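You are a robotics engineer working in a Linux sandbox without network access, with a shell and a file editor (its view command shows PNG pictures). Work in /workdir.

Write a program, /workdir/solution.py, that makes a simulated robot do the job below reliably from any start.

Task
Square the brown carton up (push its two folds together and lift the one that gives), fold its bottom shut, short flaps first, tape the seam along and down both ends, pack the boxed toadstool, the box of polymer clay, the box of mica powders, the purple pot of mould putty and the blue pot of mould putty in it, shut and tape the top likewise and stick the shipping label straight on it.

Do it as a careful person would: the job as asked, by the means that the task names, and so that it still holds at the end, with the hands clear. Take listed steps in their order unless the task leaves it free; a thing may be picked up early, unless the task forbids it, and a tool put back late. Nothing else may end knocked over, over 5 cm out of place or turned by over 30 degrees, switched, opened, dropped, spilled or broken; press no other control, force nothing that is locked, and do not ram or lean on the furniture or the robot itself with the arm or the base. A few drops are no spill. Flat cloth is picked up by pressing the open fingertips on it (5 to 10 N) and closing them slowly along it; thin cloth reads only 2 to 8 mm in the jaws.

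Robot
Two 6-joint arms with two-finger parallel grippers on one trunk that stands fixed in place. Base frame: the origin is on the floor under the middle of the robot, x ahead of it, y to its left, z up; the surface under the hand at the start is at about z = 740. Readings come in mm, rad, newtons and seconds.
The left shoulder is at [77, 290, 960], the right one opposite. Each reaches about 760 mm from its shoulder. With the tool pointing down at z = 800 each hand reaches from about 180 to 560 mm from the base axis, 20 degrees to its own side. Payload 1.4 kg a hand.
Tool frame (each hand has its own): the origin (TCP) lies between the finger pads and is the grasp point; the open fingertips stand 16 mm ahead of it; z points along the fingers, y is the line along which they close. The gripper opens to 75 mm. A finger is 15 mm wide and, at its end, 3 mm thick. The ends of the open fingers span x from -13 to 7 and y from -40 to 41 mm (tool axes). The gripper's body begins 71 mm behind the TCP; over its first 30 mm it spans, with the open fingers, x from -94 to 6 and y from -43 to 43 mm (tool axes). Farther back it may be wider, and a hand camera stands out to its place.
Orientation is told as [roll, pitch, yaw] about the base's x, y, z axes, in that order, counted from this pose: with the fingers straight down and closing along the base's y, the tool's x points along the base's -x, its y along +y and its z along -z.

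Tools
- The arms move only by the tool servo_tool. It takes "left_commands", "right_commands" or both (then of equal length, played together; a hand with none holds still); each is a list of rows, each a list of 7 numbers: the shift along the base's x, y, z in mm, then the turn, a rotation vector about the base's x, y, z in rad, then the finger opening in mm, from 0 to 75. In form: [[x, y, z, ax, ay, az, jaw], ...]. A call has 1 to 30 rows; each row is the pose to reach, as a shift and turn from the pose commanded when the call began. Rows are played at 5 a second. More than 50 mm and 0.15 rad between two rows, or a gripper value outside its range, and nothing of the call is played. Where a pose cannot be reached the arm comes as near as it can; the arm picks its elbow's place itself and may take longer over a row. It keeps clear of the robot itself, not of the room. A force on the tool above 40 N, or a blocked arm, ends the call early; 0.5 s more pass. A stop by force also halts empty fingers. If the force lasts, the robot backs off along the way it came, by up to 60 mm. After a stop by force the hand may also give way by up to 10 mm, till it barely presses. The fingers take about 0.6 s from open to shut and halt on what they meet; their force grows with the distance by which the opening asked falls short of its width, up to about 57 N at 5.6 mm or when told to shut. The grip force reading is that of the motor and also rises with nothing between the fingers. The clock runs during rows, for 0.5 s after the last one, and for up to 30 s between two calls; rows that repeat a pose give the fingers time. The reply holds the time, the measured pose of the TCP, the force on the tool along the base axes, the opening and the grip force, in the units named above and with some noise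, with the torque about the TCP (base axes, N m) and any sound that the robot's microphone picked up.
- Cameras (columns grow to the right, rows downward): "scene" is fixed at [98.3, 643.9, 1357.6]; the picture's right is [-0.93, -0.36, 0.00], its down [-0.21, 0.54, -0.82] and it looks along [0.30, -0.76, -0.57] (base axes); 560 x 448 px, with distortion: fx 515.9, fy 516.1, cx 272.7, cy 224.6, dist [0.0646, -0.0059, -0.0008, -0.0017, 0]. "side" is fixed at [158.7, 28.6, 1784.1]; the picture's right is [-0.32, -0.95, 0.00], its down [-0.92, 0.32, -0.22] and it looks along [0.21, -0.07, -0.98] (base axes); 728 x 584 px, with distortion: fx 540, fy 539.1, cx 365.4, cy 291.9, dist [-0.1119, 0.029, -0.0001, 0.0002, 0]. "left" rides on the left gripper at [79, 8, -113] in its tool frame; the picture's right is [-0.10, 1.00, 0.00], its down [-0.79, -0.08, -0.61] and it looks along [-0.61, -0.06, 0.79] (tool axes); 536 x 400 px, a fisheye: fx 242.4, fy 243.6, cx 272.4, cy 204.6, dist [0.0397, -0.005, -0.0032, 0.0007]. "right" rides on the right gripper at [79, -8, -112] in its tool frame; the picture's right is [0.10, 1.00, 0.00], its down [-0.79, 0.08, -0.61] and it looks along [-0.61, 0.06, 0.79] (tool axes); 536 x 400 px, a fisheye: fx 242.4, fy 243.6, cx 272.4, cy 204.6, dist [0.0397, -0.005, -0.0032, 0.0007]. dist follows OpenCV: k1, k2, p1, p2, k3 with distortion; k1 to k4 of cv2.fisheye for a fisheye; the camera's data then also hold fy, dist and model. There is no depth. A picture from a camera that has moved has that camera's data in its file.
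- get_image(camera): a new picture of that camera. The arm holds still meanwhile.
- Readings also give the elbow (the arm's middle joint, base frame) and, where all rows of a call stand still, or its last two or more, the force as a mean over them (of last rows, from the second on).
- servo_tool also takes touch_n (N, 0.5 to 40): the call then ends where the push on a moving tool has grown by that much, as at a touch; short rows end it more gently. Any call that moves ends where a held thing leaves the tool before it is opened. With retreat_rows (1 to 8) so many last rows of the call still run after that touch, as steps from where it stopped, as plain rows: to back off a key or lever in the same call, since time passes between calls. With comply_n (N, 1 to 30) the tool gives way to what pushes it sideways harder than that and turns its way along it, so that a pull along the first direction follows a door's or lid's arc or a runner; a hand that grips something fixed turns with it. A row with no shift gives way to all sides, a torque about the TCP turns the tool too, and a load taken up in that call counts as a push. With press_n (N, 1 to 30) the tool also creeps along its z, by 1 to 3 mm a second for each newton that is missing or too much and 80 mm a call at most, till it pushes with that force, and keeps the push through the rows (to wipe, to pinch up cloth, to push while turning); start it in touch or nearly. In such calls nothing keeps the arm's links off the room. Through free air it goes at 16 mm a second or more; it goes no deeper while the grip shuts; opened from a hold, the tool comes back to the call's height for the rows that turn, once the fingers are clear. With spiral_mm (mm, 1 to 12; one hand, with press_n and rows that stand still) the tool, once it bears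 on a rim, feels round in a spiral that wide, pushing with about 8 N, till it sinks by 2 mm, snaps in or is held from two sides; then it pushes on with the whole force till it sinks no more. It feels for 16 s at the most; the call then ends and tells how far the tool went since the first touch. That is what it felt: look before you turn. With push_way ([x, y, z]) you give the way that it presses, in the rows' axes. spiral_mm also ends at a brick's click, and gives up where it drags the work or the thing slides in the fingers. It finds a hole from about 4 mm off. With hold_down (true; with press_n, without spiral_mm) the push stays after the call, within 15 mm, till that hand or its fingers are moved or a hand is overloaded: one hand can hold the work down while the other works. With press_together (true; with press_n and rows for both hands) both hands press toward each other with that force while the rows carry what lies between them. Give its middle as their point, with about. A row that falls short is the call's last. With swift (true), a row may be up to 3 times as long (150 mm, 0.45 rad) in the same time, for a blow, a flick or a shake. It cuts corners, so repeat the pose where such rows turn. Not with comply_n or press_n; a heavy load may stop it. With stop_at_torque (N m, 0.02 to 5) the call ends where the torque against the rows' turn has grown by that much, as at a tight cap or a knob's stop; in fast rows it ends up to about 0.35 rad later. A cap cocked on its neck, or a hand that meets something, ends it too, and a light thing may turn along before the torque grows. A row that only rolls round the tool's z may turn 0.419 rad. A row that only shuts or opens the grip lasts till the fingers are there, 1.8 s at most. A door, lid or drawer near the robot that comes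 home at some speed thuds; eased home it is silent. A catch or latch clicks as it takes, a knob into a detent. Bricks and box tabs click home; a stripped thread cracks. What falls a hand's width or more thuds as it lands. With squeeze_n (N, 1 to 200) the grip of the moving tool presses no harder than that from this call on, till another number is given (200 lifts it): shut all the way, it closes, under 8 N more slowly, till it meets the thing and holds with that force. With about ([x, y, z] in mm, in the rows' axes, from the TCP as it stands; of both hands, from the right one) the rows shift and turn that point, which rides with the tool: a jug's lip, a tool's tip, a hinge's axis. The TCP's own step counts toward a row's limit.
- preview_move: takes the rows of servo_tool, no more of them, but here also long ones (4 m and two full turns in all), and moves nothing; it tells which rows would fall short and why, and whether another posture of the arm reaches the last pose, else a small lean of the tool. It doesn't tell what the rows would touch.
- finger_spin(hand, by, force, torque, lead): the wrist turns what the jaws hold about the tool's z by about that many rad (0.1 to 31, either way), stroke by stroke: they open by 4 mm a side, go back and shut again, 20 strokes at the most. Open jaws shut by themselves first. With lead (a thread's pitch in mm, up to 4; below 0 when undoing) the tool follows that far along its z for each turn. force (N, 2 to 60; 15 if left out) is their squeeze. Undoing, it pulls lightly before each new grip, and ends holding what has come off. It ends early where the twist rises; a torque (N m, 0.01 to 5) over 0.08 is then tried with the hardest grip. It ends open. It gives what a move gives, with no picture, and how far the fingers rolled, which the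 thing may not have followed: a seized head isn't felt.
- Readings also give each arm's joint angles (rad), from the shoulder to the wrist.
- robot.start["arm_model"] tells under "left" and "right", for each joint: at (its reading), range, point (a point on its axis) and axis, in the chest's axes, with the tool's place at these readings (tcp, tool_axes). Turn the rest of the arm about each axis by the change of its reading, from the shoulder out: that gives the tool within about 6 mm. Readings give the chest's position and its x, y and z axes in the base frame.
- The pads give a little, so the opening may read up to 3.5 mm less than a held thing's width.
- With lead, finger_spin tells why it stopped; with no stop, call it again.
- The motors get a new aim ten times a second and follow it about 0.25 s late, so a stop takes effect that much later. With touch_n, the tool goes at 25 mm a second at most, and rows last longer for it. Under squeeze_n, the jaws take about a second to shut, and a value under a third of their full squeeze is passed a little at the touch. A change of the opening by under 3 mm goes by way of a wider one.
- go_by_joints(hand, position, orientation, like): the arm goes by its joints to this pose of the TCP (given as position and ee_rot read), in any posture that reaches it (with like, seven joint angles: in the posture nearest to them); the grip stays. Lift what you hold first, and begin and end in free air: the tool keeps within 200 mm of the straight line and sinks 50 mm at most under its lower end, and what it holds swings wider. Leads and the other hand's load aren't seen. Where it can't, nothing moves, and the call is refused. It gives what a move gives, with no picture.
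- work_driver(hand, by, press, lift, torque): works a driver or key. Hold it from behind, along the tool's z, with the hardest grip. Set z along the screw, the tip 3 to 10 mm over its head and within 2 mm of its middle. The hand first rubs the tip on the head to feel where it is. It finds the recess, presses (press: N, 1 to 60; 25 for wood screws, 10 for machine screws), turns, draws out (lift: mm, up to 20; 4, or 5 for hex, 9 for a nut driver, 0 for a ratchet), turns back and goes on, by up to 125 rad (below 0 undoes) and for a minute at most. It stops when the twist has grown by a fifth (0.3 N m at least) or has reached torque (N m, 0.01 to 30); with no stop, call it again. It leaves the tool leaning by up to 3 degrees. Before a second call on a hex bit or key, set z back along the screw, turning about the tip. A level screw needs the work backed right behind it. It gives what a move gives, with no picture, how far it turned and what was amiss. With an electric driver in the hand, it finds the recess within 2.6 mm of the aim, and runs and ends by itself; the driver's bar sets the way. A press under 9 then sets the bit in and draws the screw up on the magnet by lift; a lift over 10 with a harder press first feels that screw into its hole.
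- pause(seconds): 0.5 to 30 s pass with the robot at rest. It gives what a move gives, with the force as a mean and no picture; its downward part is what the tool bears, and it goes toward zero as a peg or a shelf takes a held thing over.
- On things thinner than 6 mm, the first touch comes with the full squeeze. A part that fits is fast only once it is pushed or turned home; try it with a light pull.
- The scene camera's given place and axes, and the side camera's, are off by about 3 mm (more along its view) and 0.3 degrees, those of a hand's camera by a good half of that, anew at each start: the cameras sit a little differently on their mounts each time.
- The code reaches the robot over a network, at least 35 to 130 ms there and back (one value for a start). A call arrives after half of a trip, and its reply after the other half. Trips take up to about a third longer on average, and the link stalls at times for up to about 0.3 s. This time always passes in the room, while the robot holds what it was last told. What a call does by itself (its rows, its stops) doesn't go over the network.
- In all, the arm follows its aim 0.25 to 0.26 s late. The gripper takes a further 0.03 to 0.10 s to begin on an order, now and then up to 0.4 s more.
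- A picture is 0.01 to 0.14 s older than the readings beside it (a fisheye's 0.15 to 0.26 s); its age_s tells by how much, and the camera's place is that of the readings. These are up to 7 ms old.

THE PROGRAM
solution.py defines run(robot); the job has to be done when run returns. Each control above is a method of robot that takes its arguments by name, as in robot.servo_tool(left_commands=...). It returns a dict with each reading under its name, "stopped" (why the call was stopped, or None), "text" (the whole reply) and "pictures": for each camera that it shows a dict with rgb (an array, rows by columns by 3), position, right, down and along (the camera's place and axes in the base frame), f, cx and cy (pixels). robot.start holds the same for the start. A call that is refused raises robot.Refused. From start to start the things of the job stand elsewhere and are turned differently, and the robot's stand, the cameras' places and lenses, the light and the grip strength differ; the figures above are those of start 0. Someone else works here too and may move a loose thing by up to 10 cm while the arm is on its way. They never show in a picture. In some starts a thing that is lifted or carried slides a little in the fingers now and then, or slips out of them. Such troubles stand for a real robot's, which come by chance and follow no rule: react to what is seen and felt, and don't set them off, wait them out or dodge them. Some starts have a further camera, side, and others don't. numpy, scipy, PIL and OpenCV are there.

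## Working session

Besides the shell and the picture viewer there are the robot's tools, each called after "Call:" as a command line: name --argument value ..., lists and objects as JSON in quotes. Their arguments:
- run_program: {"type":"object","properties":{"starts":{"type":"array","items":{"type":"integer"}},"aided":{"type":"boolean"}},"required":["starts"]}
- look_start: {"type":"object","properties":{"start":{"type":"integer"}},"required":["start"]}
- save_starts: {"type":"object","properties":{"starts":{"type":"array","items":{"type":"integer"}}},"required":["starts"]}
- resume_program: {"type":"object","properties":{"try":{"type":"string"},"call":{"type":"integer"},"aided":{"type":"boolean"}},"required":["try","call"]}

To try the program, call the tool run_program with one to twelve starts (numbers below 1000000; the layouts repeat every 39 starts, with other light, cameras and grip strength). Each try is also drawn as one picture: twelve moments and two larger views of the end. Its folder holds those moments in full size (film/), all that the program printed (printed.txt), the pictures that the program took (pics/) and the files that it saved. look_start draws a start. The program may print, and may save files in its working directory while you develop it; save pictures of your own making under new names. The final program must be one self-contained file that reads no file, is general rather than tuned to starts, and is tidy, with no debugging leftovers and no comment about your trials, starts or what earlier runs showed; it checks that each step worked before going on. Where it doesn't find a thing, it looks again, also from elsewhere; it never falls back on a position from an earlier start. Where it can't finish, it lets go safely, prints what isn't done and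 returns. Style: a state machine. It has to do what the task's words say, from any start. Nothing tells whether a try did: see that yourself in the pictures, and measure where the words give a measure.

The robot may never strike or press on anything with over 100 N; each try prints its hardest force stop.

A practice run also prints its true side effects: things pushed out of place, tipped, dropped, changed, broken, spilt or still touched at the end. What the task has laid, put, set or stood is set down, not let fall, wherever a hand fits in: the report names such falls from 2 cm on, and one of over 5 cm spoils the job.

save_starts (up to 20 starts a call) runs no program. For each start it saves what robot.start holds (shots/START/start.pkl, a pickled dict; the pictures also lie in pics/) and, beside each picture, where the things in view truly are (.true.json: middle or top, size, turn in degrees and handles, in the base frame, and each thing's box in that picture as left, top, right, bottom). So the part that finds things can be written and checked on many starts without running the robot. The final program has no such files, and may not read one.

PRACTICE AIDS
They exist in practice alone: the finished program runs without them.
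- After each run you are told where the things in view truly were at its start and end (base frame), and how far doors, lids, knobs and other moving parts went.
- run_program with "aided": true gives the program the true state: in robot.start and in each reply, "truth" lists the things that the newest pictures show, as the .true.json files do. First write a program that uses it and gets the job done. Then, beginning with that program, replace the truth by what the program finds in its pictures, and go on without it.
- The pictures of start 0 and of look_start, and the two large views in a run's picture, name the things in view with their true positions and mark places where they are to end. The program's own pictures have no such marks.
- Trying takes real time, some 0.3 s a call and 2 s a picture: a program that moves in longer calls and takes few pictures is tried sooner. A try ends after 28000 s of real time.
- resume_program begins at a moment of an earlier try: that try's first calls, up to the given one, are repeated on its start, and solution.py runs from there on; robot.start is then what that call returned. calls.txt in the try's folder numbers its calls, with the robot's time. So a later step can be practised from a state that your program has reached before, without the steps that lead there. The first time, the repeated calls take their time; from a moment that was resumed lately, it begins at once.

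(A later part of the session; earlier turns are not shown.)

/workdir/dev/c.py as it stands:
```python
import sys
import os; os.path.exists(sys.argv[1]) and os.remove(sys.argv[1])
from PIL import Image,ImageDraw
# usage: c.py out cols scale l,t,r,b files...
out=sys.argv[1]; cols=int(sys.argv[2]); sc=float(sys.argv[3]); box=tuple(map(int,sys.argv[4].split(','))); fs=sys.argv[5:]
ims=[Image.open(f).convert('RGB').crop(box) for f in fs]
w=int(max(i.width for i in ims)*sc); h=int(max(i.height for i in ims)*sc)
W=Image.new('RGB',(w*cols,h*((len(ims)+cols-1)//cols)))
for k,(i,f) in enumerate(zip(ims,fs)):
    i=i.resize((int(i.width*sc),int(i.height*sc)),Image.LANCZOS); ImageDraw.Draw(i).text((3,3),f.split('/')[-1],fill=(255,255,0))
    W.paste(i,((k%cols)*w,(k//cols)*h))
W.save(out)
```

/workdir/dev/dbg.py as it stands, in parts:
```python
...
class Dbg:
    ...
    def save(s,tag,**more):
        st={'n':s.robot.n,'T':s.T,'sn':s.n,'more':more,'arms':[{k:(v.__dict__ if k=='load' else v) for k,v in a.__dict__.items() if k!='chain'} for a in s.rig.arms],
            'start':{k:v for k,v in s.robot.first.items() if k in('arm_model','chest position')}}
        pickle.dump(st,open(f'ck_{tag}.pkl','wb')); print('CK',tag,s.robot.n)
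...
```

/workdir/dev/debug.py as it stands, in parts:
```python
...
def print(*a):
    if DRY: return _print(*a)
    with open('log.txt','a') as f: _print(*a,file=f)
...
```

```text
truly, parts that move: brown carton back wall turns from 90 (shut) to 0 (open) degrees: 178 at the start, 45 to 178 on the way, 92 at the end; brown carton back bottom flap turns from 90 (shut) to 0 (open) degrees: 0 at the start, -20 to 90.3 on the way, 90 at the end; brown carton back top flap turns from 90 (shut) to 0 (open) degrees: 0 at the start, -8.5 to 90.3 on the way, 89.9 at the end; brown carton front bottom flap turns from 90 (shut) to 0 (open) degrees: 0 at the start, -3.4 to 90.3 on the way, 90 at the end; brown carton left wall turns from 90 (shut) to 0 (open) degrees: 2 at the start, 2 to 135 on the way, 88 at the end; brown carton left bottom flap turns from 90 (shut) to 0 (open) degrees: 0 at the start, 0 to 156.2 on the way, 89.7 at the end; brown carton front top flap turns from 90 (shut) to 0 (open) degrees: 0 at the start, -9.6 to 90.3 on the way, 90.1 at the end; brown carton left top flap turns from 90 (shut) to 0 (open) degrees: 0 at the start, -14.2 to 130 on the way, 89.8 at the end
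pack: the purple pot of mould putty has moved
pack: the blue pot of mould putty has moved
pack: an arm comes too near the robot itself
The job is done.

start 585011: the program ran to its end; ended at 1468 s after 848 calls; force stops 0; side effects: none; picture: runs/099_start585011/film.png
truly, at the start (base frame, mm): brown carton middle [437.0, -100.0, 742.0], turned -87.0 degrees; boxed toadstool middle [449.0, 125.0, 761.0], turned -159.0 degrees; brown carton inside top [392.0, -103.0, 818.0], turned -87.0 degrees; box of polymer clay middle [515.0, 240.0, 757.0], turned 12.0 degrees; box of mica powders middle [568.0, 77.0, 756.0], turned 156.0 degrees; pot of mould putty middle [617.0, 219.0, 761.0], turned 30.0 degrees; pot of mould putty middle [408.0, 239.0, 761.0], turned 136.0 degrees; shipping label middle [735.0, -402.0, 815.0], turned -98.0 degrees; brown carton front bottom flap middle [348.0, -105.0, 742.0], turned to 0.0 degrees (shut 90.0, open 0.0); brown carton left bottom flap middle [350.0, -75.0, 748.0], turned to 0.0 degrees (shut 90.0, open 0.0); brown carton back bottom flap middle [357.0, -255.0, 751.0], turned to 0.0 degrees (shut 90.0, open 0.0); brown carton right bottom flap middle [362.0, -285.0, 744.0], turned to -0.0 degrees (shut 90.0, open 0.0); brown carton left wall middle [435.0, -70.0, 748.0], turned to 2.0 degrees (shut 90.0, open 0.0); brown carton back wall middle [445.0, -250.0, 751.0], turned to 178.0 degrees (shut 90.0, open 0.0); brown carton right wall middle [447.0, -280.0, 744.0], turned to 2.0 degrees (shut 90.0, open 0.0); brown carton left top flap middle [520.0, -65.0, 748.0], turned to 0.0 degrees (shut 90.0, open 0.0)
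truly, at the end (base frame, mm): brown carton middle [535.0, -11.0, 792.0], turned -37.0 degrees; shipping label middle [507.0, -46.0, 845.0], turned -128.0 degrees; brown carton left top flap middle [436.0, -30.0, 839.0], turned to 89.8 degrees (shut 90.0, open 0.0); brown carton right top flap middle [544.0, -115.0, 839.0], turned to 89.8 degrees (shut 90.0, open 0.0); brown carton back top flap middle [468.0, -105.0, 843.0], turned to 89.9 degrees (shut 90.0, open 0.0); brown carton front top flap middle [512.0, -41.0, 843.0], turned to 90.1 degrees (shut 90.0, open 0.0); brown carton right wall middle [575.0, -138.0, 792.0], turned to 88.3 degrees (shut 90.0, open 0.0); brown carton left wall middle [405.0, -8.0, 792.0], turned to 88.3 degrees (shut 90.0, open 0.0); brown carton back wall middle [445.0, -135.0, 792.0], turned to 91.7 degrees (shut 90.0, open 0.0); red tape gun middle [439.0, -499.0, 769.0], turned 5.0 degrees; label feeder middle [761.0, -406.0, 777.0], turned -98.0 degrees
truly, parts that move: brown carton front bottom flap turns from 90 (shut) to 0 (open) degrees: 0 at the start, -5.4 to 90.3 on the way, 90 at the end; brown carton left bottom flap turns from 90 (shut) to 0 (open) degrees: 0 at the start, 0 to 150.6 on the way, 89.7 at the end; brown carton back bottom flap turns from 90 (shut) to 0 (open) degrees: 0 at the start, -19.3 to 90.3 on the way, 90 at the end; brown carton right bottom flap turns from 90 (shut) to 0 (open) degrees: -0 at the start, -1.6 to 142.8 on the way, 89.7 at the end; brown carton left wall turns from 90 (shut) to 0 (open) degrees: 2 at the start, 2 to 135 on the way, 88.3 at the end; brown carton back wall turns from 90 (shut) to 0 (open) degrees: 178 at the start, 45 to 178 on the way, 91.7 at the end; brown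 carton right wall turns from 90 (shut) to 0 (open) degrees: 2 at the start, 2 to 135 on the way, 88.3 at the end; brown carton left top flap turns from 90 (shut) to 0 (open) degrees: 0 at the start, -12.4 to 130 on the way, 89.8 at the end
The job is done.

start 585012: the program ran to its end; ended at 1692 s after 980 calls; force stops 1, the hardest at 40 N; side effects: none; picture: runs/099_start585012/film.png
truly, at the start (base frame, mm): brown carton middle [472.0, -22.0, 742.0], turned -77.0 degrees; boxed toadstool middle [517.0, 166.0, 761.0], turned 159.0 degrees; brown carton inside top [428.0, -32.0, 818.0], turned -77.0 degrees; box of polymer clay middle [404.0, 241.0, 757.0], turned 113.0 degrees; box of mica powders middle [603.0, 194.0, 756.0], turned 75.0 degrees; pot of mould putty middle [348.0, 100.0, 761.0], turned -169.0 degrees; pot of mould putty middle [317.0, 232.0, 761.0], turned -6.0 degrees; shipping label middle [670.0, -359.0, 815.0], turned -123.0 degrees; brown carton front bottom flap middle [385.0, -42.0, 742.0], turned to 0.0 degrees (shut 90.0, open 0.0); brown carton back bottom flap middle [418.0, -188.0, 751.0], turned to 0.0 degrees (shut 90.0, open 0.0); brown carton left bottom flap middle [382.0, -11.0, 748.0], turned to 0.0 degrees (shut 90.0, open 0.0); brown carton back wall middle [505.0, -168.0, 751.0], turned to 178.0 degrees (shut 90.0, open 0.0); brown carton left wall middle [465.0, 7.0, 748.0], turned to 2.0 degrees (shut 90.0, open 0.0); brown carton left top flap middle [548.0, 26.0, 748.0], turned to 0.0 degrees (shut 90.0, open 0.0); brown carton front top flap middle [558.0, -3.0, 742.0], turned to 0.0 degrees (shut 90.0, open 0.0); brown carton back top flap middle [591.0, -149.0, 751.0], turned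 to 0.0 degrees (shut 90.0, open 0.0)
truly, at the end (base frame, mm): brown carton middle [494.0, -55.0, 792.0], turned -47.0 degrees; shipping label middle [459.0, -87.0, 845.0], turned -136.0 degrees; brown carton left top flap middle [394.0, -59.0, 839.0], turned to 89.9 degrees (shut 90.0, open 0.0); brown carton front top flap middle [467.0, -81.0, 843.0], turned to 90.2 degrees (shut 90.0, open 0.0); brown carton right top flap middle [486.0, -160.0, 839.0], turned to 89.9 degrees (shut 90.0, open 0.0); brown carton back top flap middle [413.0, -138.0, 843.0], turned to 89.9 degrees (shut 90.0, open 0.0); brown carton left wall middle [367.0, -32.0, 792.0], turned to 88.2 degrees (shut 90.0, open 0.0); brown carton right wall middle [513.0, -188.0, 792.0], turned to 88.2 degrees (shut 90.0, open 0.0); brown carton back wall middle [385.0, -164.0, 792.0], turned to 91.8 degrees (shut 90.0, open 0.0); red tape gun middle [403.0, -424.0, 769.0], turned -10.0 degrees; label feeder middle [692.0, -374.0, 777.0], turned -123.0 degrees; leaflet middle [762.0, -23.0, 873.0], turned -95.0 degrees
truly, parts that move: brown carton front bottom flap turns from 90 (shut) to 0 (open) degrees: 0 at the start, -3.3 to 90.3 on the way, 90 at the end; brown carton back bottom flap turns from 90 (shut) to 0 (open) degrees: 0 at the start, -20.1 to 90.3 on the way, 90 at the end; brown carton left bottom flap turns from 90 (shut) to 0 (open) degrees: 0 at the start, 0 to 152.8 on the way, 89.7 at the end; brown carton back wall turns from 90 (shut) to 0 (open) degrees: 178 at the start, 45 to 178 on the way, 91.8 at the end; brown carton left wall turns from 90 (shut) to 0 (open) degrees: 2 at the start, 2 to 135 on the way, 88.2 at the end; brown carton left top flap turns from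 90 (shut) to 0 (open) degrees: 0 at the start, -14.6 to 130.1 on the way, 89.9 at the end; brown carton front top flap turns from 90 (shut) to 0 (open) degrees: 0 at the start, -15.8 to 90.3 on the way, 90.2 at the end; brown carton back top flap turns from 90 (shut) to 0 (open) degrees: 0 at the start, -10.4 to 90.3 on the way, 89.9 at the end
square: stopped in row 9 (left hand): the force on the tool passed its limit at 40 N (the readings are from after the stop); the commanded pose is now the measured one
square: the fold does not give
pack: the blue pot of mould putty has moved
The job is done.

start 585015: the program ran to its end; ended at 1723 s after 984 calls; force stops 0; side effects: none; picture: runs/099_start585015/film.png
truly, at the start (base frame, mm): brown carton middle [475.0, -181.0, 742.0], turned -71.0 degrees; boxed toadstool middle [504.0, -7.0, 761.0], turned 82.0 degrees; brown carton inside top [432.0, -196.0, 818.0], turned -71.0 degrees; box of polymer clay middle [463.0, 128.0, 757.0], turned -101.0 degrees; box of mica powders middle [607.0, 71.0, 756.0], turned 46.0 degrees; pot of mould putty middle [398.0, -1.0, 761.0], turned 172.0 degrees; pot of mould putty middle [384.0, 81.0, 761.0], turned 177.0 degrees; shipping label middle [703.0, -505.0, 815.0], turned -114.0 degrees; brown carton left bottom flap middle [385.0, -180.0, 748.0], turned to 0.0 degrees (shut 90.0, open 0.0); brown carton front bottom flap middle [390.0, -210.0, 742.0], turned to 0.0 degrees (shut 90.0, open 0.0); brown carton left wall middle [465.0, -153.0, 748.0], turned to 2.0 degrees (shut 90.0, open 0.0); brown carton back bottom flap middle [439.0, -352.0, 751.0], turned to 0.0 degrees (shut 90.0, open 0.0); brown carton back wall middle [523.0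, -323.0, 751.0], turned to 178.0 degrees (shut 90.0, open 0.0); brown carton left top flap middle [545.0, -126.0, 748.0], turned to 0.0 degrees (shut 90.0, open 0.0); brown carton front top flap middle [559.0, -153.0, 742.0], turned to 0.0 degrees (shut 90.0, open 0.0); brown carton back top flap middle [607.0, -295.0, 751.0], turned to 0.0 degrees (shut 90.0, open 0.0)
truly, at the end (base frame, mm): brown carton middle [521.0, -113.0, 792.0], turned -54.0 degrees; shipping label middle [484.0, -138.0, 845.0], turned -145.0 degrees; brown carton right top flap middle [500.0, -216.0, 839.0], turned to 89.9 degrees (shut 90.0, open 0.0); brown carton back top flap middle [430.0, -183.0, 843.0], turned to 90.0 degrees (shut 90.0, open 0.0); brown carton left top flap middle [421.0, -103.0, 839.0], turned to 89.9 degrees (shut 90.0, open 0.0); brown carton right wall middle [523.0, -246.0, 792.0], turned to 88.5 degrees (shut 90.0, open 0.0); brown carton front top flap middle [490.0, -135.0, 843.0], turned to 90.2 degrees (shut 90.0, open 0.0); brown carton back wall middle [399.0, -206.0, 792.0], turned to 91.5 degrees (shut 90.0, open 0.0); brown carton left wall middle [398.0, -73.0, 792.0], turned to 88.5 degrees (shut 90.0, open 0.0); red tape gun middle [464.0, -517.0, 769.0], turned 9.0 degrees; label feeder middle [727.0, -515.0, 777.0], turned -114.0 degrees; leaflet middle [810.0, -120.0, 873.0], turned -101.0 degrees
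truly, parts that move: brown carton left bottom flap turns from 90 (shut) to 0 (open) degrees: 0 at the start, 0 to 147.1 on the way, 89.7 at the end; brown carton front bottom flap turns from 90 (shut) to 0 (open) degrees: 0 at the start, -5.5 to 90.3 on the way, 90 at the end; brown carton left wall turns from 90 (shut) to 0 (open) degrees: 2 at the start, 2 to 135 on the way, 88.5 at the end; brown carton back bottom flap turns from 90 (shut) to 0 (open) degrees: 0 at the start, -20.5 to 90.3 on the way, 90 at the end; brown carton back wall turns from 90 (shut) to 0 (open) degrees: 178 at the start, 45 to 178 on the way, 91.5 at the end; brown carton left top flap turns from 90 (shut) to 0 (open) degrees: 0 at the start, -13 to 130 on the way, 89.9 at the end; brown carton front top flap turns from 90 (shut) to 0 (open) degrees: 0 at the start, -9.1 to 90.3 on the way, 90.2 at the end; brown carton back top flap turns from 90 (shut) to 0 (open) degrees: 0 at the start, -8.4 to 90.3 on the way, 90 at the end
tape: the tape does not take
pack: the box of polymer clay has moved
The job is done.

start 585017: the program ran to its end; ended at 1826 s after 1027 calls; force stops 0; side effects: none; picture: runs/099_start585017/film.png
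truly, at the start (base frame, mm): brown carton middle [384.0, -173.0, 742.0], turned -87.0 degrees; boxed toadstool middle [444.0, -9.0, 761.0], turned 9.0 degrees; brown carton inside top [340.0, -176.0, 818.0], turned -87.0 degrees; box of polymer clay middle [433.0, 74.0, 757.0], turned 176.0 degrees; box of mica powders middle [519.0, 118.0, 756.0], turned -94.0 degrees; pot of mould putty middle [275.0, 40.0, 761.0], turned -77.0 degrees; pot of mould putty middle [306.0, 150.0, 761.0], turned 179.0 degrees; shipping label middle [611.0, -432.0, 815.0], turned -84.0 degrees; brown carton front bottom flap middle [296.0, -178.0, 742.0], turned to 0.0 degrees (shut 90.0, open 0.0); brown carton left bottom flap middle [298.0, -148.0, 748.0], turned to 0.0 degrees (shut 90.0, open 0.0); brown carton left wall middle [383.0, -143.0, 748.0], turned to 2.0 degrees (shut 90.0, open 0.0); brown carton back bottom flap middle [303.0, -328.0, 751.0], turned to 0.0 degrees (shut 90.0, open 0.0); brown carton back wall middle [392.0, -323.0, 751.0], turned to 178.0 degrees (shut 90.0, open 0.0); brown carton right bottom flap middle [309.0, -357.0, 744.0], turned to -0.0 degrees (shut 90.0, open 0.0); brown carton right wall middle [394.0, -353.0, 744.0], turned to 2.0 degrees (shut 90.0, open 0.0); brown carton left top flap middle [468.0, -139.0, 748.0], turned to 0.0 degrees (shut 90.0, open 0.0)
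truly, at the end (base frame, mm): brown carton middle [431.0, -172.0, 792.0], turned -57.0 degrees; shipping label middle [396.0, -195.0, 845.0], turned 33.0 degrees; brown carton right top flap middle [403.0, -269.0, 839.0], turned to 89.9 degrees (shut 90.0, open 0.0); brown carton back top flap middle [332.0, -231.0, 843.0], turned to 89.9 degrees (shut 90.0, open 0.0); brown carton front top flap middle [399.0, -192.0, 843.0], turned to 90.2 degrees (shut 90.0, open 0.0); brown carton left top flap middle [328.0, -154.0, 839.0], turned to 89.9 degrees (shut 90.0, open 0.0); brown carton left wall middle [308.0, -121.0, 792.0], turned to 91.3 degrees (shut 90.0, open 0.0); brown carton right wall middle [423.0, -302.0, 792.0], turned to 91.3 degrees (shut 90.0, open 0.0); brown carton back wall middle [300.0, -251.0, 792.0], turned to 88.7 degrees (shut 90.0, open 0.0); red tape gun middle [382.0, -496.0, 769.0], turned 8.0 degrees; leaflet middle [670.0, -135.0, 873.0], turned -88.0 degrees; label feeder middle [637.0, -429.0, 777.0], turned -84.0 degrees
truly, parts that move: brown carton front bottom flap turns from 90 (shut) to 0 (open) degrees: 0 at the start, -3.7 to 90.3 on the way, 90 at the end; brown carton left bottom flap turns from 90 (shut) to 0 (open) degrees: 0 at the start, 0 to 151.5 on the way, 89.7 at the end; brown carton left wall turns from 90 (shut) to 0 (open) degrees: 2 at the start, 2 to 135 on the way, 91.3 at the end; brown carton back bottom flap turns from 90 (shut) to 0 (open) degrees: 0 at the start, -20.5 to 90.3 on the way, 90 at the end; brown carton back wall turns from 90 (shut) to 0 (open) degrees: 178 at the start, 45 to 178 on the way, 88.7 at the end; brown carton right bottom flap turns from 90 (shut) to 0 (open) degrees: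 -0 at the start, -0 to 132.3 on the way, 89.7 at the end; brown carton right wall turns from 90 (shut) to 0 (open) degrees: 2 at the start, 2 to 135 on the way, 91.3 at the end; brown carton left top flap turns from 90 (shut) to 0 (open) degrees: 0 at the start, -14 to 130 on the way, 89.9 at the end
return_gun: the tape gun has moved
The job is done.

start 585034: the program ran to its end; ended at 1600 s after 959 calls; force stops 0; side effects: none; picture: runs/099_start585034/film.png
truly, at the start (base frame, mm): brown carton middle [355.0, -15.0, 742.0], turned -90.0 degrees; boxed toadstool middle [393.0, 170.0, 761.0], turned 73.0 degrees; brown carton inside top [310.0, -15.0, 818.0], turned -90.0 degrees; box of polymer clay middle [205.0, 271.0, 757.0], turned 159.0 degrees; box of mica powders middle [360.0, 256.0, 756.0], turned -159.0 degrees; pot of mould putty middle [267.0, 145.0, 761.0], turned -128.0 degrees; pot of mould putty middle [461.0, 301.0, 761.0], turned -155.0 degrees; shipping label middle [525.0, -335.0, 815.0], turned -90.0 degrees; brown carton back wall middle [355.0, -165.0, 751.0], turned to 178.0 degrees (shut 90.0, open 0.0); brown carton back bottom flap middle [266.0, -165.0, 751.0], turned to 0.0 degrees (shut 90.0, open 0.0); brown carton left wall middle [355.0, 15.0, 748.0], turned to 2.0 degrees (shut 90.0, open 0.0); brown carton front bottom flap middle [266.0, -15.0, 742.0], turned to 0.0 degrees (shut 90.0, open 0.0); brown carton left bottom flap middle [270.0, 15.0, 748.0], turned to 0.0 degrees (shut 90.0, open 0.0); brown carton back top flap middle [444.0, -165.0, 751.0], turned to 0.0 degrees (shut 90.0, open 0.0); brown carton front top flap middle [444.0, -15.0, 742.0], turned to 0.0 degrees (shut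 90.0, open 0.0); brown carton left top flap middle [440.0, 15.0, 748.0], turned to 0.0 degrees (shut 90.0, open 0.0)
truly, at the end (base frame, mm): brown carton middle [475.0, -60.0, 792.0], turned -54.0 degrees; shipping label middle [445.0, -89.0, 845.0], turned 36.0 degrees; brown carton left top flap middle [374.0, -51.0, 839.0], turned to 89.8 degrees (shut 90.0, open 0.0); brown carton right top flap middle [454.0, -162.0, 839.0], turned to 89.8 degrees (shut 90.0, open 0.0); brown carton front top flap middle [444.0, -82.0, 843.0], turned to 90.2 degrees (shut 90.0, open 0.0); brown carton back top flap middle [384.0, -131.0, 843.0], turned to 89.9 degrees (shut 90.0, open 0.0); brown carton left wall middle [350.0, -20.0, 792.0], turned to 88.6 degrees (shut 90.0, open 0.0); brown carton right wall middle [477.0, -193.0, 792.0], turned to 88.6 degrees (shut 90.0, open 0.0); brown carton back wall middle [353.0, -153.0, 792.0], turned to 91.4 degrees (shut 90.0, open 0.0); label feeder middle [551.0, -335.0, 777.0], turned -90.0 degrees; red tape gun middle [321.0, -428.0, 769.0], turned 6.0 degrees; leaflet middle [674.0, 70.0, 873.0], turned -90.0 degrees
truly, parts that move: brown carton back wall turns from 90 (shut) to 0 (open) degrees: 178 at the start, 45 to 178 on the way, 91.4 at the end; brown carton back bottom flap turns from 90 (shut) to 0 (open) degrees: 0 at the start, -21.1 to 90.3 on the way, 90 at the end; brown carton left wall turns from 90 (shut) to 0 (open) degrees: 2 at the start, 2 to 135 on the way, 88.6 at the end; brown carton front bottom flap turns from 90 (shut) to 0 (open) degrees: 0 at the start, -2.6 to 90.3 on the way, 90 at the end; brown carton left bottom flap turns from 90 (shut) to 0 (open) degrees: 0 at the start, 0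 to 151.7 on the way, 89.7 at the end; brown carton back top flap turns from 90 (shut) to 0 (open) degrees: 0 at the start, -6.2 to 90.3 on the way, 89.9 at the end; brown carton front top flap turns from 90 (shut) to 0 (open) degrees: 0 at the start, -21.9 to 90.3 on the way, 90.2 at the end; brown carton left top flap turns from 90 (shut) to 0 (open) degrees: 0 at the start, -8.9 to 130 on the way, 89.8 at the end
pack: stopped in row 1 (left hand): the held thing left the tool; the commanded pose is now the measured one
pack: the boxed toadstool has moved
The job is done.

start 585035: the program ran to its end; ended at 1408 s after 839 calls; force stops 0; side effects: none; picture: runs/099_start585035/film.png
truly, at the start (base frame, mm): brown carton middle [405.0, -65.0, 742.0], turned -90.0 degrees; boxed toadstool middle [414.0, 155.0, 761.0], turned -103.0 degrees; brown carton inside top [360.0, -65.0, 818.0], turned -90.0 degrees; box of polymer clay middle [492.0, 203.0, 757.0], turned 85.0 degrees; box of mica powders middle [570.0, 126.0, 756.0], turned 69.0 degrees; pot of mould putty middle [245.0, 98.0, 761.0], turned 159.0 degrees; pot of mould putty middle [336.0, 212.0, 761.0], turned -94.0 degrees; shipping label middle [575.0, -385.0, 815.0], turned -90.0 degrees; brown carton back bottom flap middle [316.0, -215.0, 751.0], turned to 0.0 degrees (shut 90.0, open 0.0); brown carton back wall middle [405.0, -215.0, 751.0], turned to 178.0 degrees (shut 90.0, open 0.0); brown carton front bottom flap middle [316.0, -65.0, 742.0], turned to 0.0 degrees (shut 90.0, open 0.0); brown carton back top flap middle [494.0, -215.0, 751.0], turned to 0.0 degrees (shut 90.0, open 0.0); brown carton left bottom flap middle [320.0, -35.0, 748.0], turned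 to 0.0 degrees (shut 90.0, open 0.0); brown carton left wall middle [405.0, -35.0, 748.0], turned to 2.0 degrees (shut 90.0, open 0.0); brown carton front top flap middle [494.0, -65.0, 742.0], turned to 0.0 degrees (shut 90.0, open 0.0); brown carton left top flap middle [490.0, -35.0, 748.0], turned to 0.0 degrees (shut 90.0, open 0.0)
truly, at the end (base frame, mm): brown carton middle [483.0, -54.0, 792.0], turned -47.0 degrees; shipping label middle [454.0, -87.0, 845.0], turned 42.0 degrees; brown carton right top flap middle [474.0, -159.0, 839.0], turned to 89.8 degrees (shut 90.0, open 0.0); brown carton left top flap middle [382.0, -57.0, 839.0], turned to 89.8 degrees (shut 90.0, open 0.0); brown carton back top flap middle [401.0, -135.0, 843.0], turned to 89.9 degrees (shut 90.0, open 0.0); brown carton right wall middle [500.0, -186.0, 792.0], turned to 88.5 degrees (shut 90.0, open 0.0); brown carton front top flap middle [455.0, -80.0, 843.0], turned to 90.1 degrees (shut 90.0, open 0.0); brown carton left wall middle [355.0, -29.0, 792.0], turned to 88.5 degrees (shut 90.0, open 0.0); brown carton back wall middle [373.0, -161.0, 792.0], turned to 91.5 degrees (shut 90.0, open 0.0); label feeder middle [601.0, -385.0, 777.0], turned -90.0 degrees; red tape gun middle [369.0, -480.0, 769.0], turned 6.0 degrees; leaflet middle [724.0, 20.0, 873.0], turned -90.0 degrees
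truly, parts that move: brown carton back bottom flap turns from 90 (shut) to 0 (open) degrees: 0 at the start, -19.8 to 90.3 on the way, 90 at the end; brown carton back wall turns from 90 (shut) to 0 (open) degrees: 178 at the start, 45 to 178 on the way, 91.5 at the end; brown carton front bottom flap turns from 90 (shut) to 0 (open) degrees: 0 at the start, -2.6 to 90.3 on the way, 90 at the end; brown carton back top flap turns from 90 (shut) to 0 (open) degrees: 0 at the start, -5.3 to 90.3 on the way, 89.9 at the end; brown carton left bottom flap turns from 90 (shut) to 0 (open) degrees: 0 at the start, 0 to 153.6 on the way, 89.7 at the end; brown carton left wall turns from 90 (shut) to 0 (open) degrees: 2 at the start, 2 to 135 on the way, 88.5 at the end; brown carton front top flap turns from 90 (shut) to 0 (open) degrees: 0 at the start, -20 to 90.3 on the way, 90.1 at the end; brown carton left top flap turns from 90 (shut) to 0 (open) degrees: 0 at the start, -11.3 to 130 on the way, 89.8 at the end
pack: the box of mica powders has moved
The job is done.
```

```bash
cd /workdir && ls -d runs/099* && cat dev/m.py | head -30 && F=""; for d in runs/099_start*/; do F="$F $(ls $d/pics/*_side.png | tail -1)"; done; echo $F; ls runs/099_start585001 runs/099_start585001/film
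```

```text
runs/099_start585000
runs/099_start585001
runs/099_start585004
runs/099_start585005
runs/099_start585006
runs/099_start585007
runs/099_start585011
runs/099_start585012
runs/099_start585015
runs/099_start585017
runs/099_start585034
runs/099_start585035
import sys,glob
import os; os.path.exists(sys.argv[1]) and os.remove(sys.argv[1])
from PIL import Image,ImageDraw
# usage: m.py out cols scale files...
out=sys.argv[1]; cols=int(sys.argv[2]); sc=float(sys.argv[3]); fs=sys.argv[4:]
ims=[Image.open(f).convert('RGB') for f in fs]
w=int(max(i.width for i in ims)*sc); h=int(max(i.height for i in ims)*sc)
W=Image.new('RGB',(w*cols,h*((len(ims)+cols-1)//cols)))
for k,(i,f) in enumerate(zip(ims,fs)):
    i=i.resize((int(i.width*sc),int(i.height*sc)),Image.LANCZOS); ImageDraw.Draw(i).text((3,3),f.split('/')[-1],fill=(255,255,0))
    W.paste(i,((k%cols)*w,(k//cols)*h))
W.save(out)
runs/099_start585000//pics/995_side.png runs/099_start585001//pics/985_side.png runs/099_start585004//pics/903_side.png runs/099_start585005//pics/945_side.png runs/099_start585006//pics/840_side.png runs/099_start585007//pics/986_side.png runs/099_start585011//pics/882_side.png runs/099_start585012//pics/999_side.png runs/099_start585015//pics/983_side.png runs/099_start585017//pics/985_side.png runs/099_start585034//pics/993_side.png runs/099_start585035//pics/876_side.png
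runs/099_start585001:
calls.txt
film
film.png
pics
printed.txt
solution.py

runs/099_start585001/film:
00_0s.png
01_396s.png
02_829s.png
03_979s.png
04_1131s.png
05_1197s.png
06_1317s.png
07_1436s.png
08_1555s.png
09_1599s.png
10_1725s.png
11_1763s.png
```

View /workdir/runs/099_start585000/film.png

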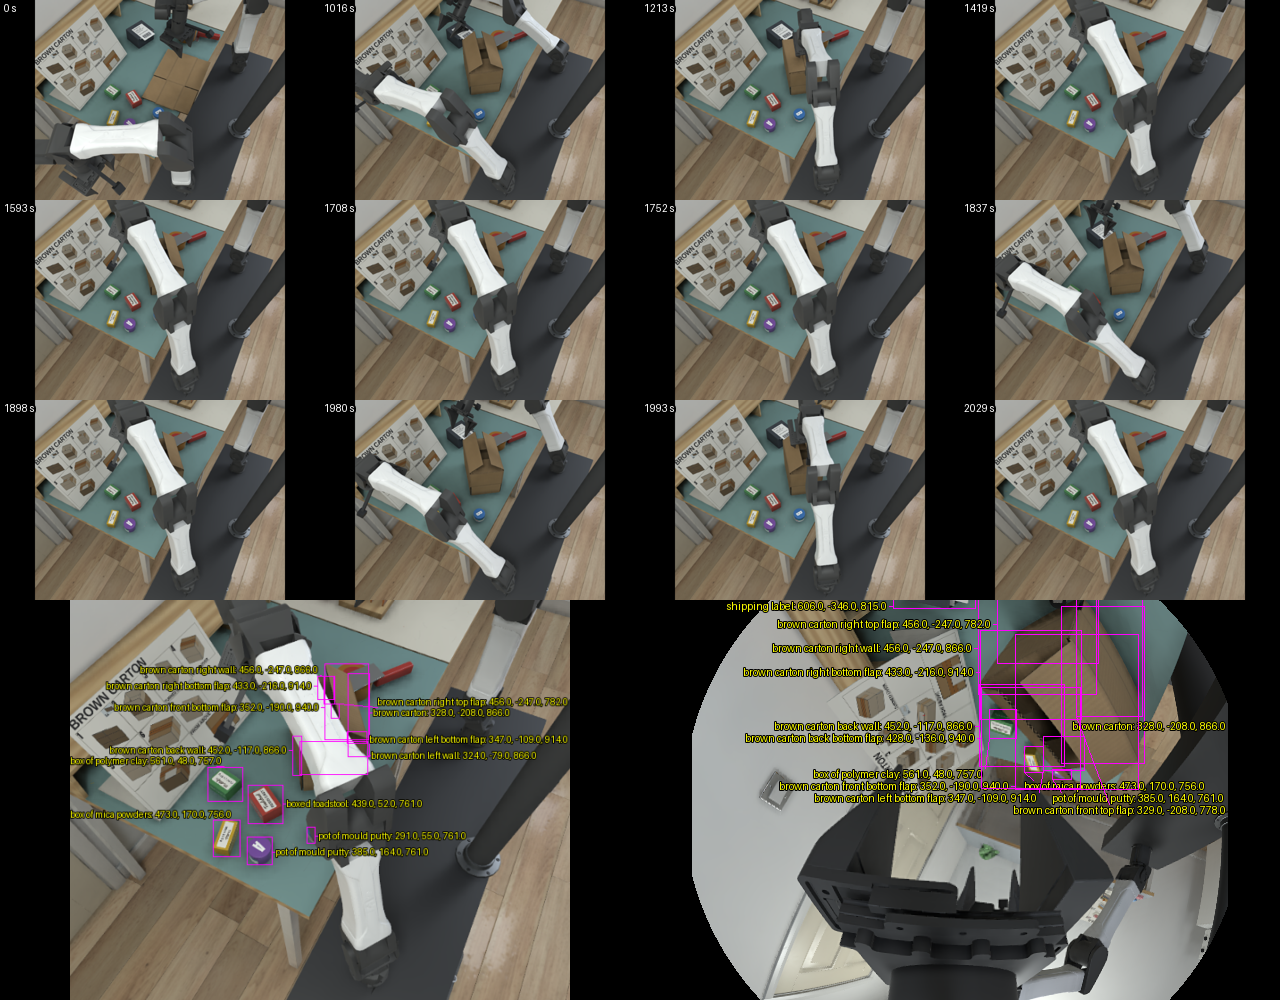

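```bash
cd /workdir && python3 - <<'E'
import glob,os,subprocess
def last(d,cam):
    fs=glob.glob(f'{d}/pics/*_{cam}.png'); fs.sort(key=lambda f:int(os.path.basename(f).split('_')[0])); return fs[-1]
ds=sorted(glob.glob('runs/099_start*'))
from PIL import Image,ImageDraw
for cam,box,sc in (('side',None,0.62),('scene',None,0.8)):
    ims=[]
    for d in ds:
        f=last(d,cam); im=Image.open(f).convert('RGB'); im=im.resize((int(im.width*sc),int(im.height*sc)),Image.LANCZOS)
        ImageDraw.Draw(im).text((3,3),d[-6:]+' '+os.path.basename(f),fill=(255,255,0)); ims.append(im); print(f)
    w=max(i.width for i in ims);h=max(i.height for i in ims)
    W=Image.new('RGB',(w*4,h*3))
    for k,i in enumerate(ims): W.paste(i,((k%4)*w,(k//4)*h))
    W.save(f'/tmp/end099_{cam}.png')
E
tail -40 runs/099_start585000/printed.txt; cmp solution.py runs/099_start585001/solution.py && echo same
```

```text
runs/099_start585000/pics/1351_side.png
runs/099_start585001/pics/1027_side.png
runs/099_start585004/pics/903_side.png
runs/099_start585005/pics/945_side.png
runs/099_start585006/pics/840_side.png
runs/099_start585007/pics/986_side.png
runs/099_start585011/pics/882_side.png
runs/099_start585012/pics/1015_side.png
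runs/099_start585015/pics/1020_side.png
runs/099_start585017/pics/1063_side.png
runs/099_start585034/pics/993_side.png
runs/099_start585035/pics/876_side.png
runs/099_start585000/pics/1349_scene.png
runs/099_start585001/pics/1025_scene.png
runs/099_start585004/pics/901_scene.png
runs/099_start585005/pics/943_scene.png
runs/099_start585006/pics/838_scene.png
runs/099_start585007/pics/984_scene.png
runs/099_start585011/pics/880_scene.png
runs/099_start585012/pics/1013_scene.png
runs/099_start585015/pics/1018_scene.png
runs/099_start585017/pics/1061_scene.png
runs/099_start585034/pics/991_scene.png
runs/099_start585035/pics/874_scene.png
tape: stopped in row 11 (right hand): the held thing left the tool; the commanded pose is now the measured one
press_long_flaps: the long flaps do not lie flat
tape: the tape gun has moved
tape: the right hand has no hold of the tape gun
tape: the tape gun has moved
tape: the right hand has no hold of the tape gun
tape: the tape gun has moved
tape: the right hand has no hold of the tape gun
tape: the tape gun has moved
tape: the right hand has no hold of the tape gun
Not done: shutting and taping the bottom, packing the box of polymer clay, packing the boxed toadstool, packing the box of mica powders, packing the purple pot of mould putty, packing the blue pot of mould putty, shutting and taping the top, sticking the label on, putting the tape gun back
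same
```

View /tmp/end099_side.png

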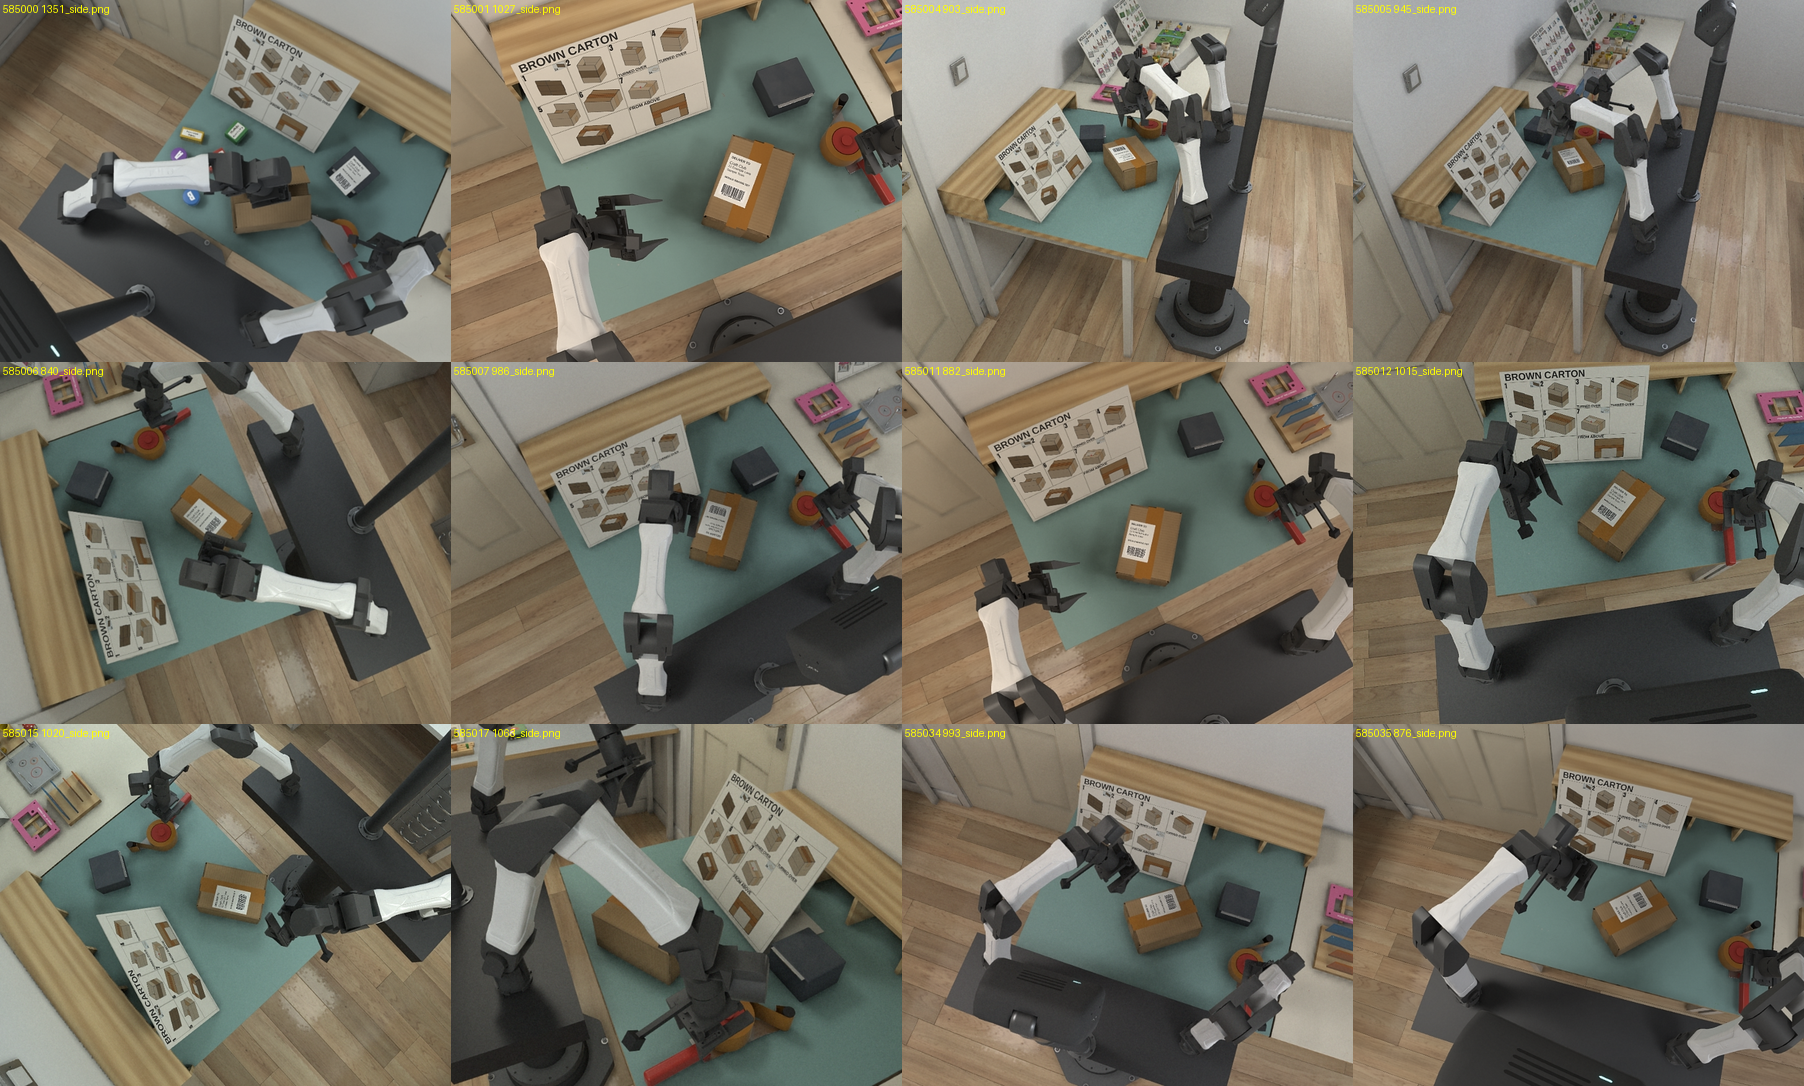

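View /tmp/end099_scene.png

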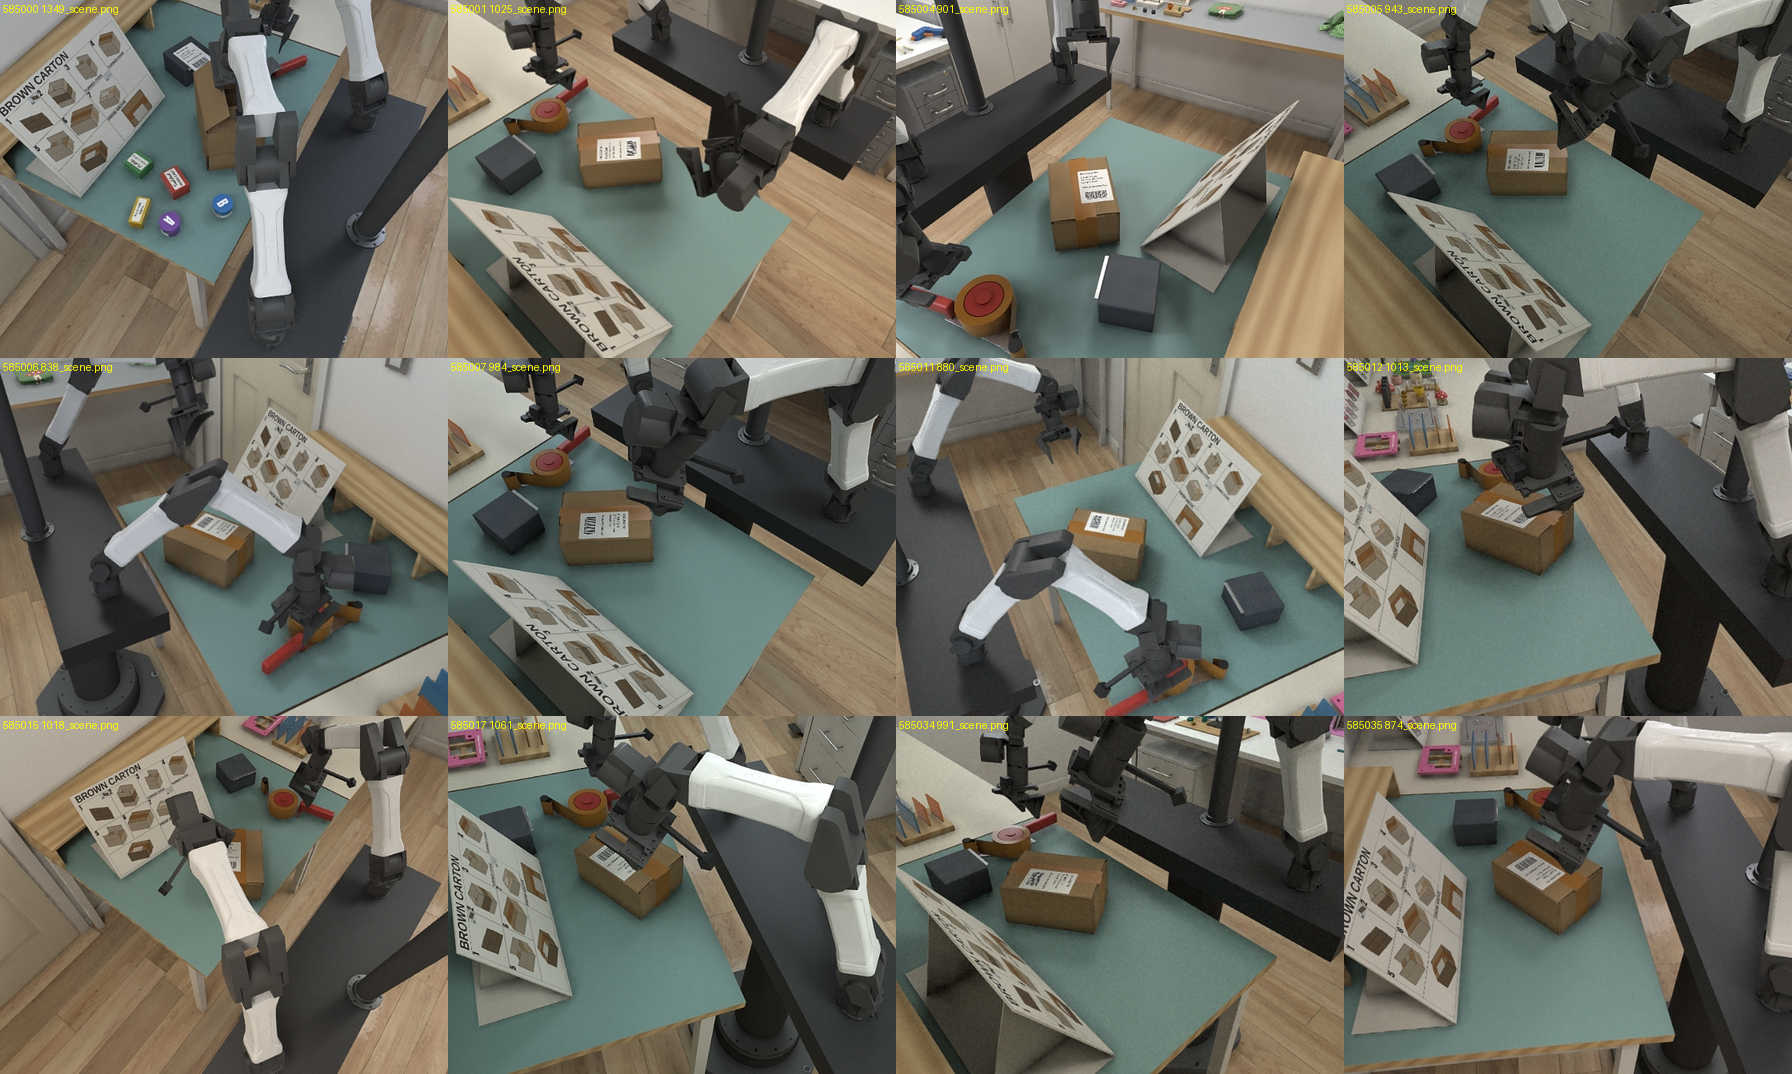

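```bash
cd /workdir && python3 dev/c.py /tmp/gun000.png 2 3 430,260,728,520 $(ls runs/099_start585000/pics/*_side.png | sort -t/ -k4 -n | head -1) runs/099_start585000/pics/1351_side.png; for d in runs/099_start*; do echo "== $d"; cat $d/printed.txt | cut -c1-150; done; python3 -m py_compile solution.py && echo ok; grep -nE "open\(|truth|imwrite|\.save\(|pickle" solution.py | head
```

```text
== runs/099_start585000
tape: stopped in row 11 (right hand): the held thing left the tool; the commanded pose is now the measured one
press_long_flaps: the long flaps do not lie flat
tape: the tape gun has moved
tape: the right hand has no hold of the tape gun
tape: the tape gun has moved
tape: the right hand has no hold of the tape gun
tape: the tape gun has moved
tape: the right hand has no hold of the tape gun
tape: the tape gun has moved
tape: the right hand has no hold of the tape gun
Not done: shutting and taping the bottom, packing the box of polymer clay, packing the boxed toadstool, packing the box of mica powders, packing the p
== runs/099_start585001
flare_flaps: the carton has moved
pack: the box of polymer clay has moved
The job is done.
== runs/099_start585004
The job is done.
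== runs/099_start585005
pack: the blue pot of mould putty has moved
The job is done.
== runs/099_start585006
The job is done.
== runs/099_start585007
pack: the purple pot of mould putty has moved
pack: the blue pot of mould putty has moved
pack: an arm comes too near the robot itself
The job is done.
== runs/099_start585011
The job is done.
== runs/099_start585012
square: stopped in row 9 (left hand): the force on the tool passed its limit at 40 N (the readings are from after the stop); the commanded pose is now
square: the fold does not give
pack: the blue pot of mould putty has moved
The job is done.
== runs/099_start585015
tape: the tape does not take
pack: the box of polymer clay has moved
The job is done.
== runs/099_start585017
return_gun: the tape gun has moved
The job is done.
== runs/099_start585034
pack: stopped in row 1 (left hand): the held thing left the tool; the commanded pose is now the measured one
pack: the boxed toadstool has moved
The job is done.
== runs/099_start585035
pack: the box of mica powders has moved
The job is done.
ok
```

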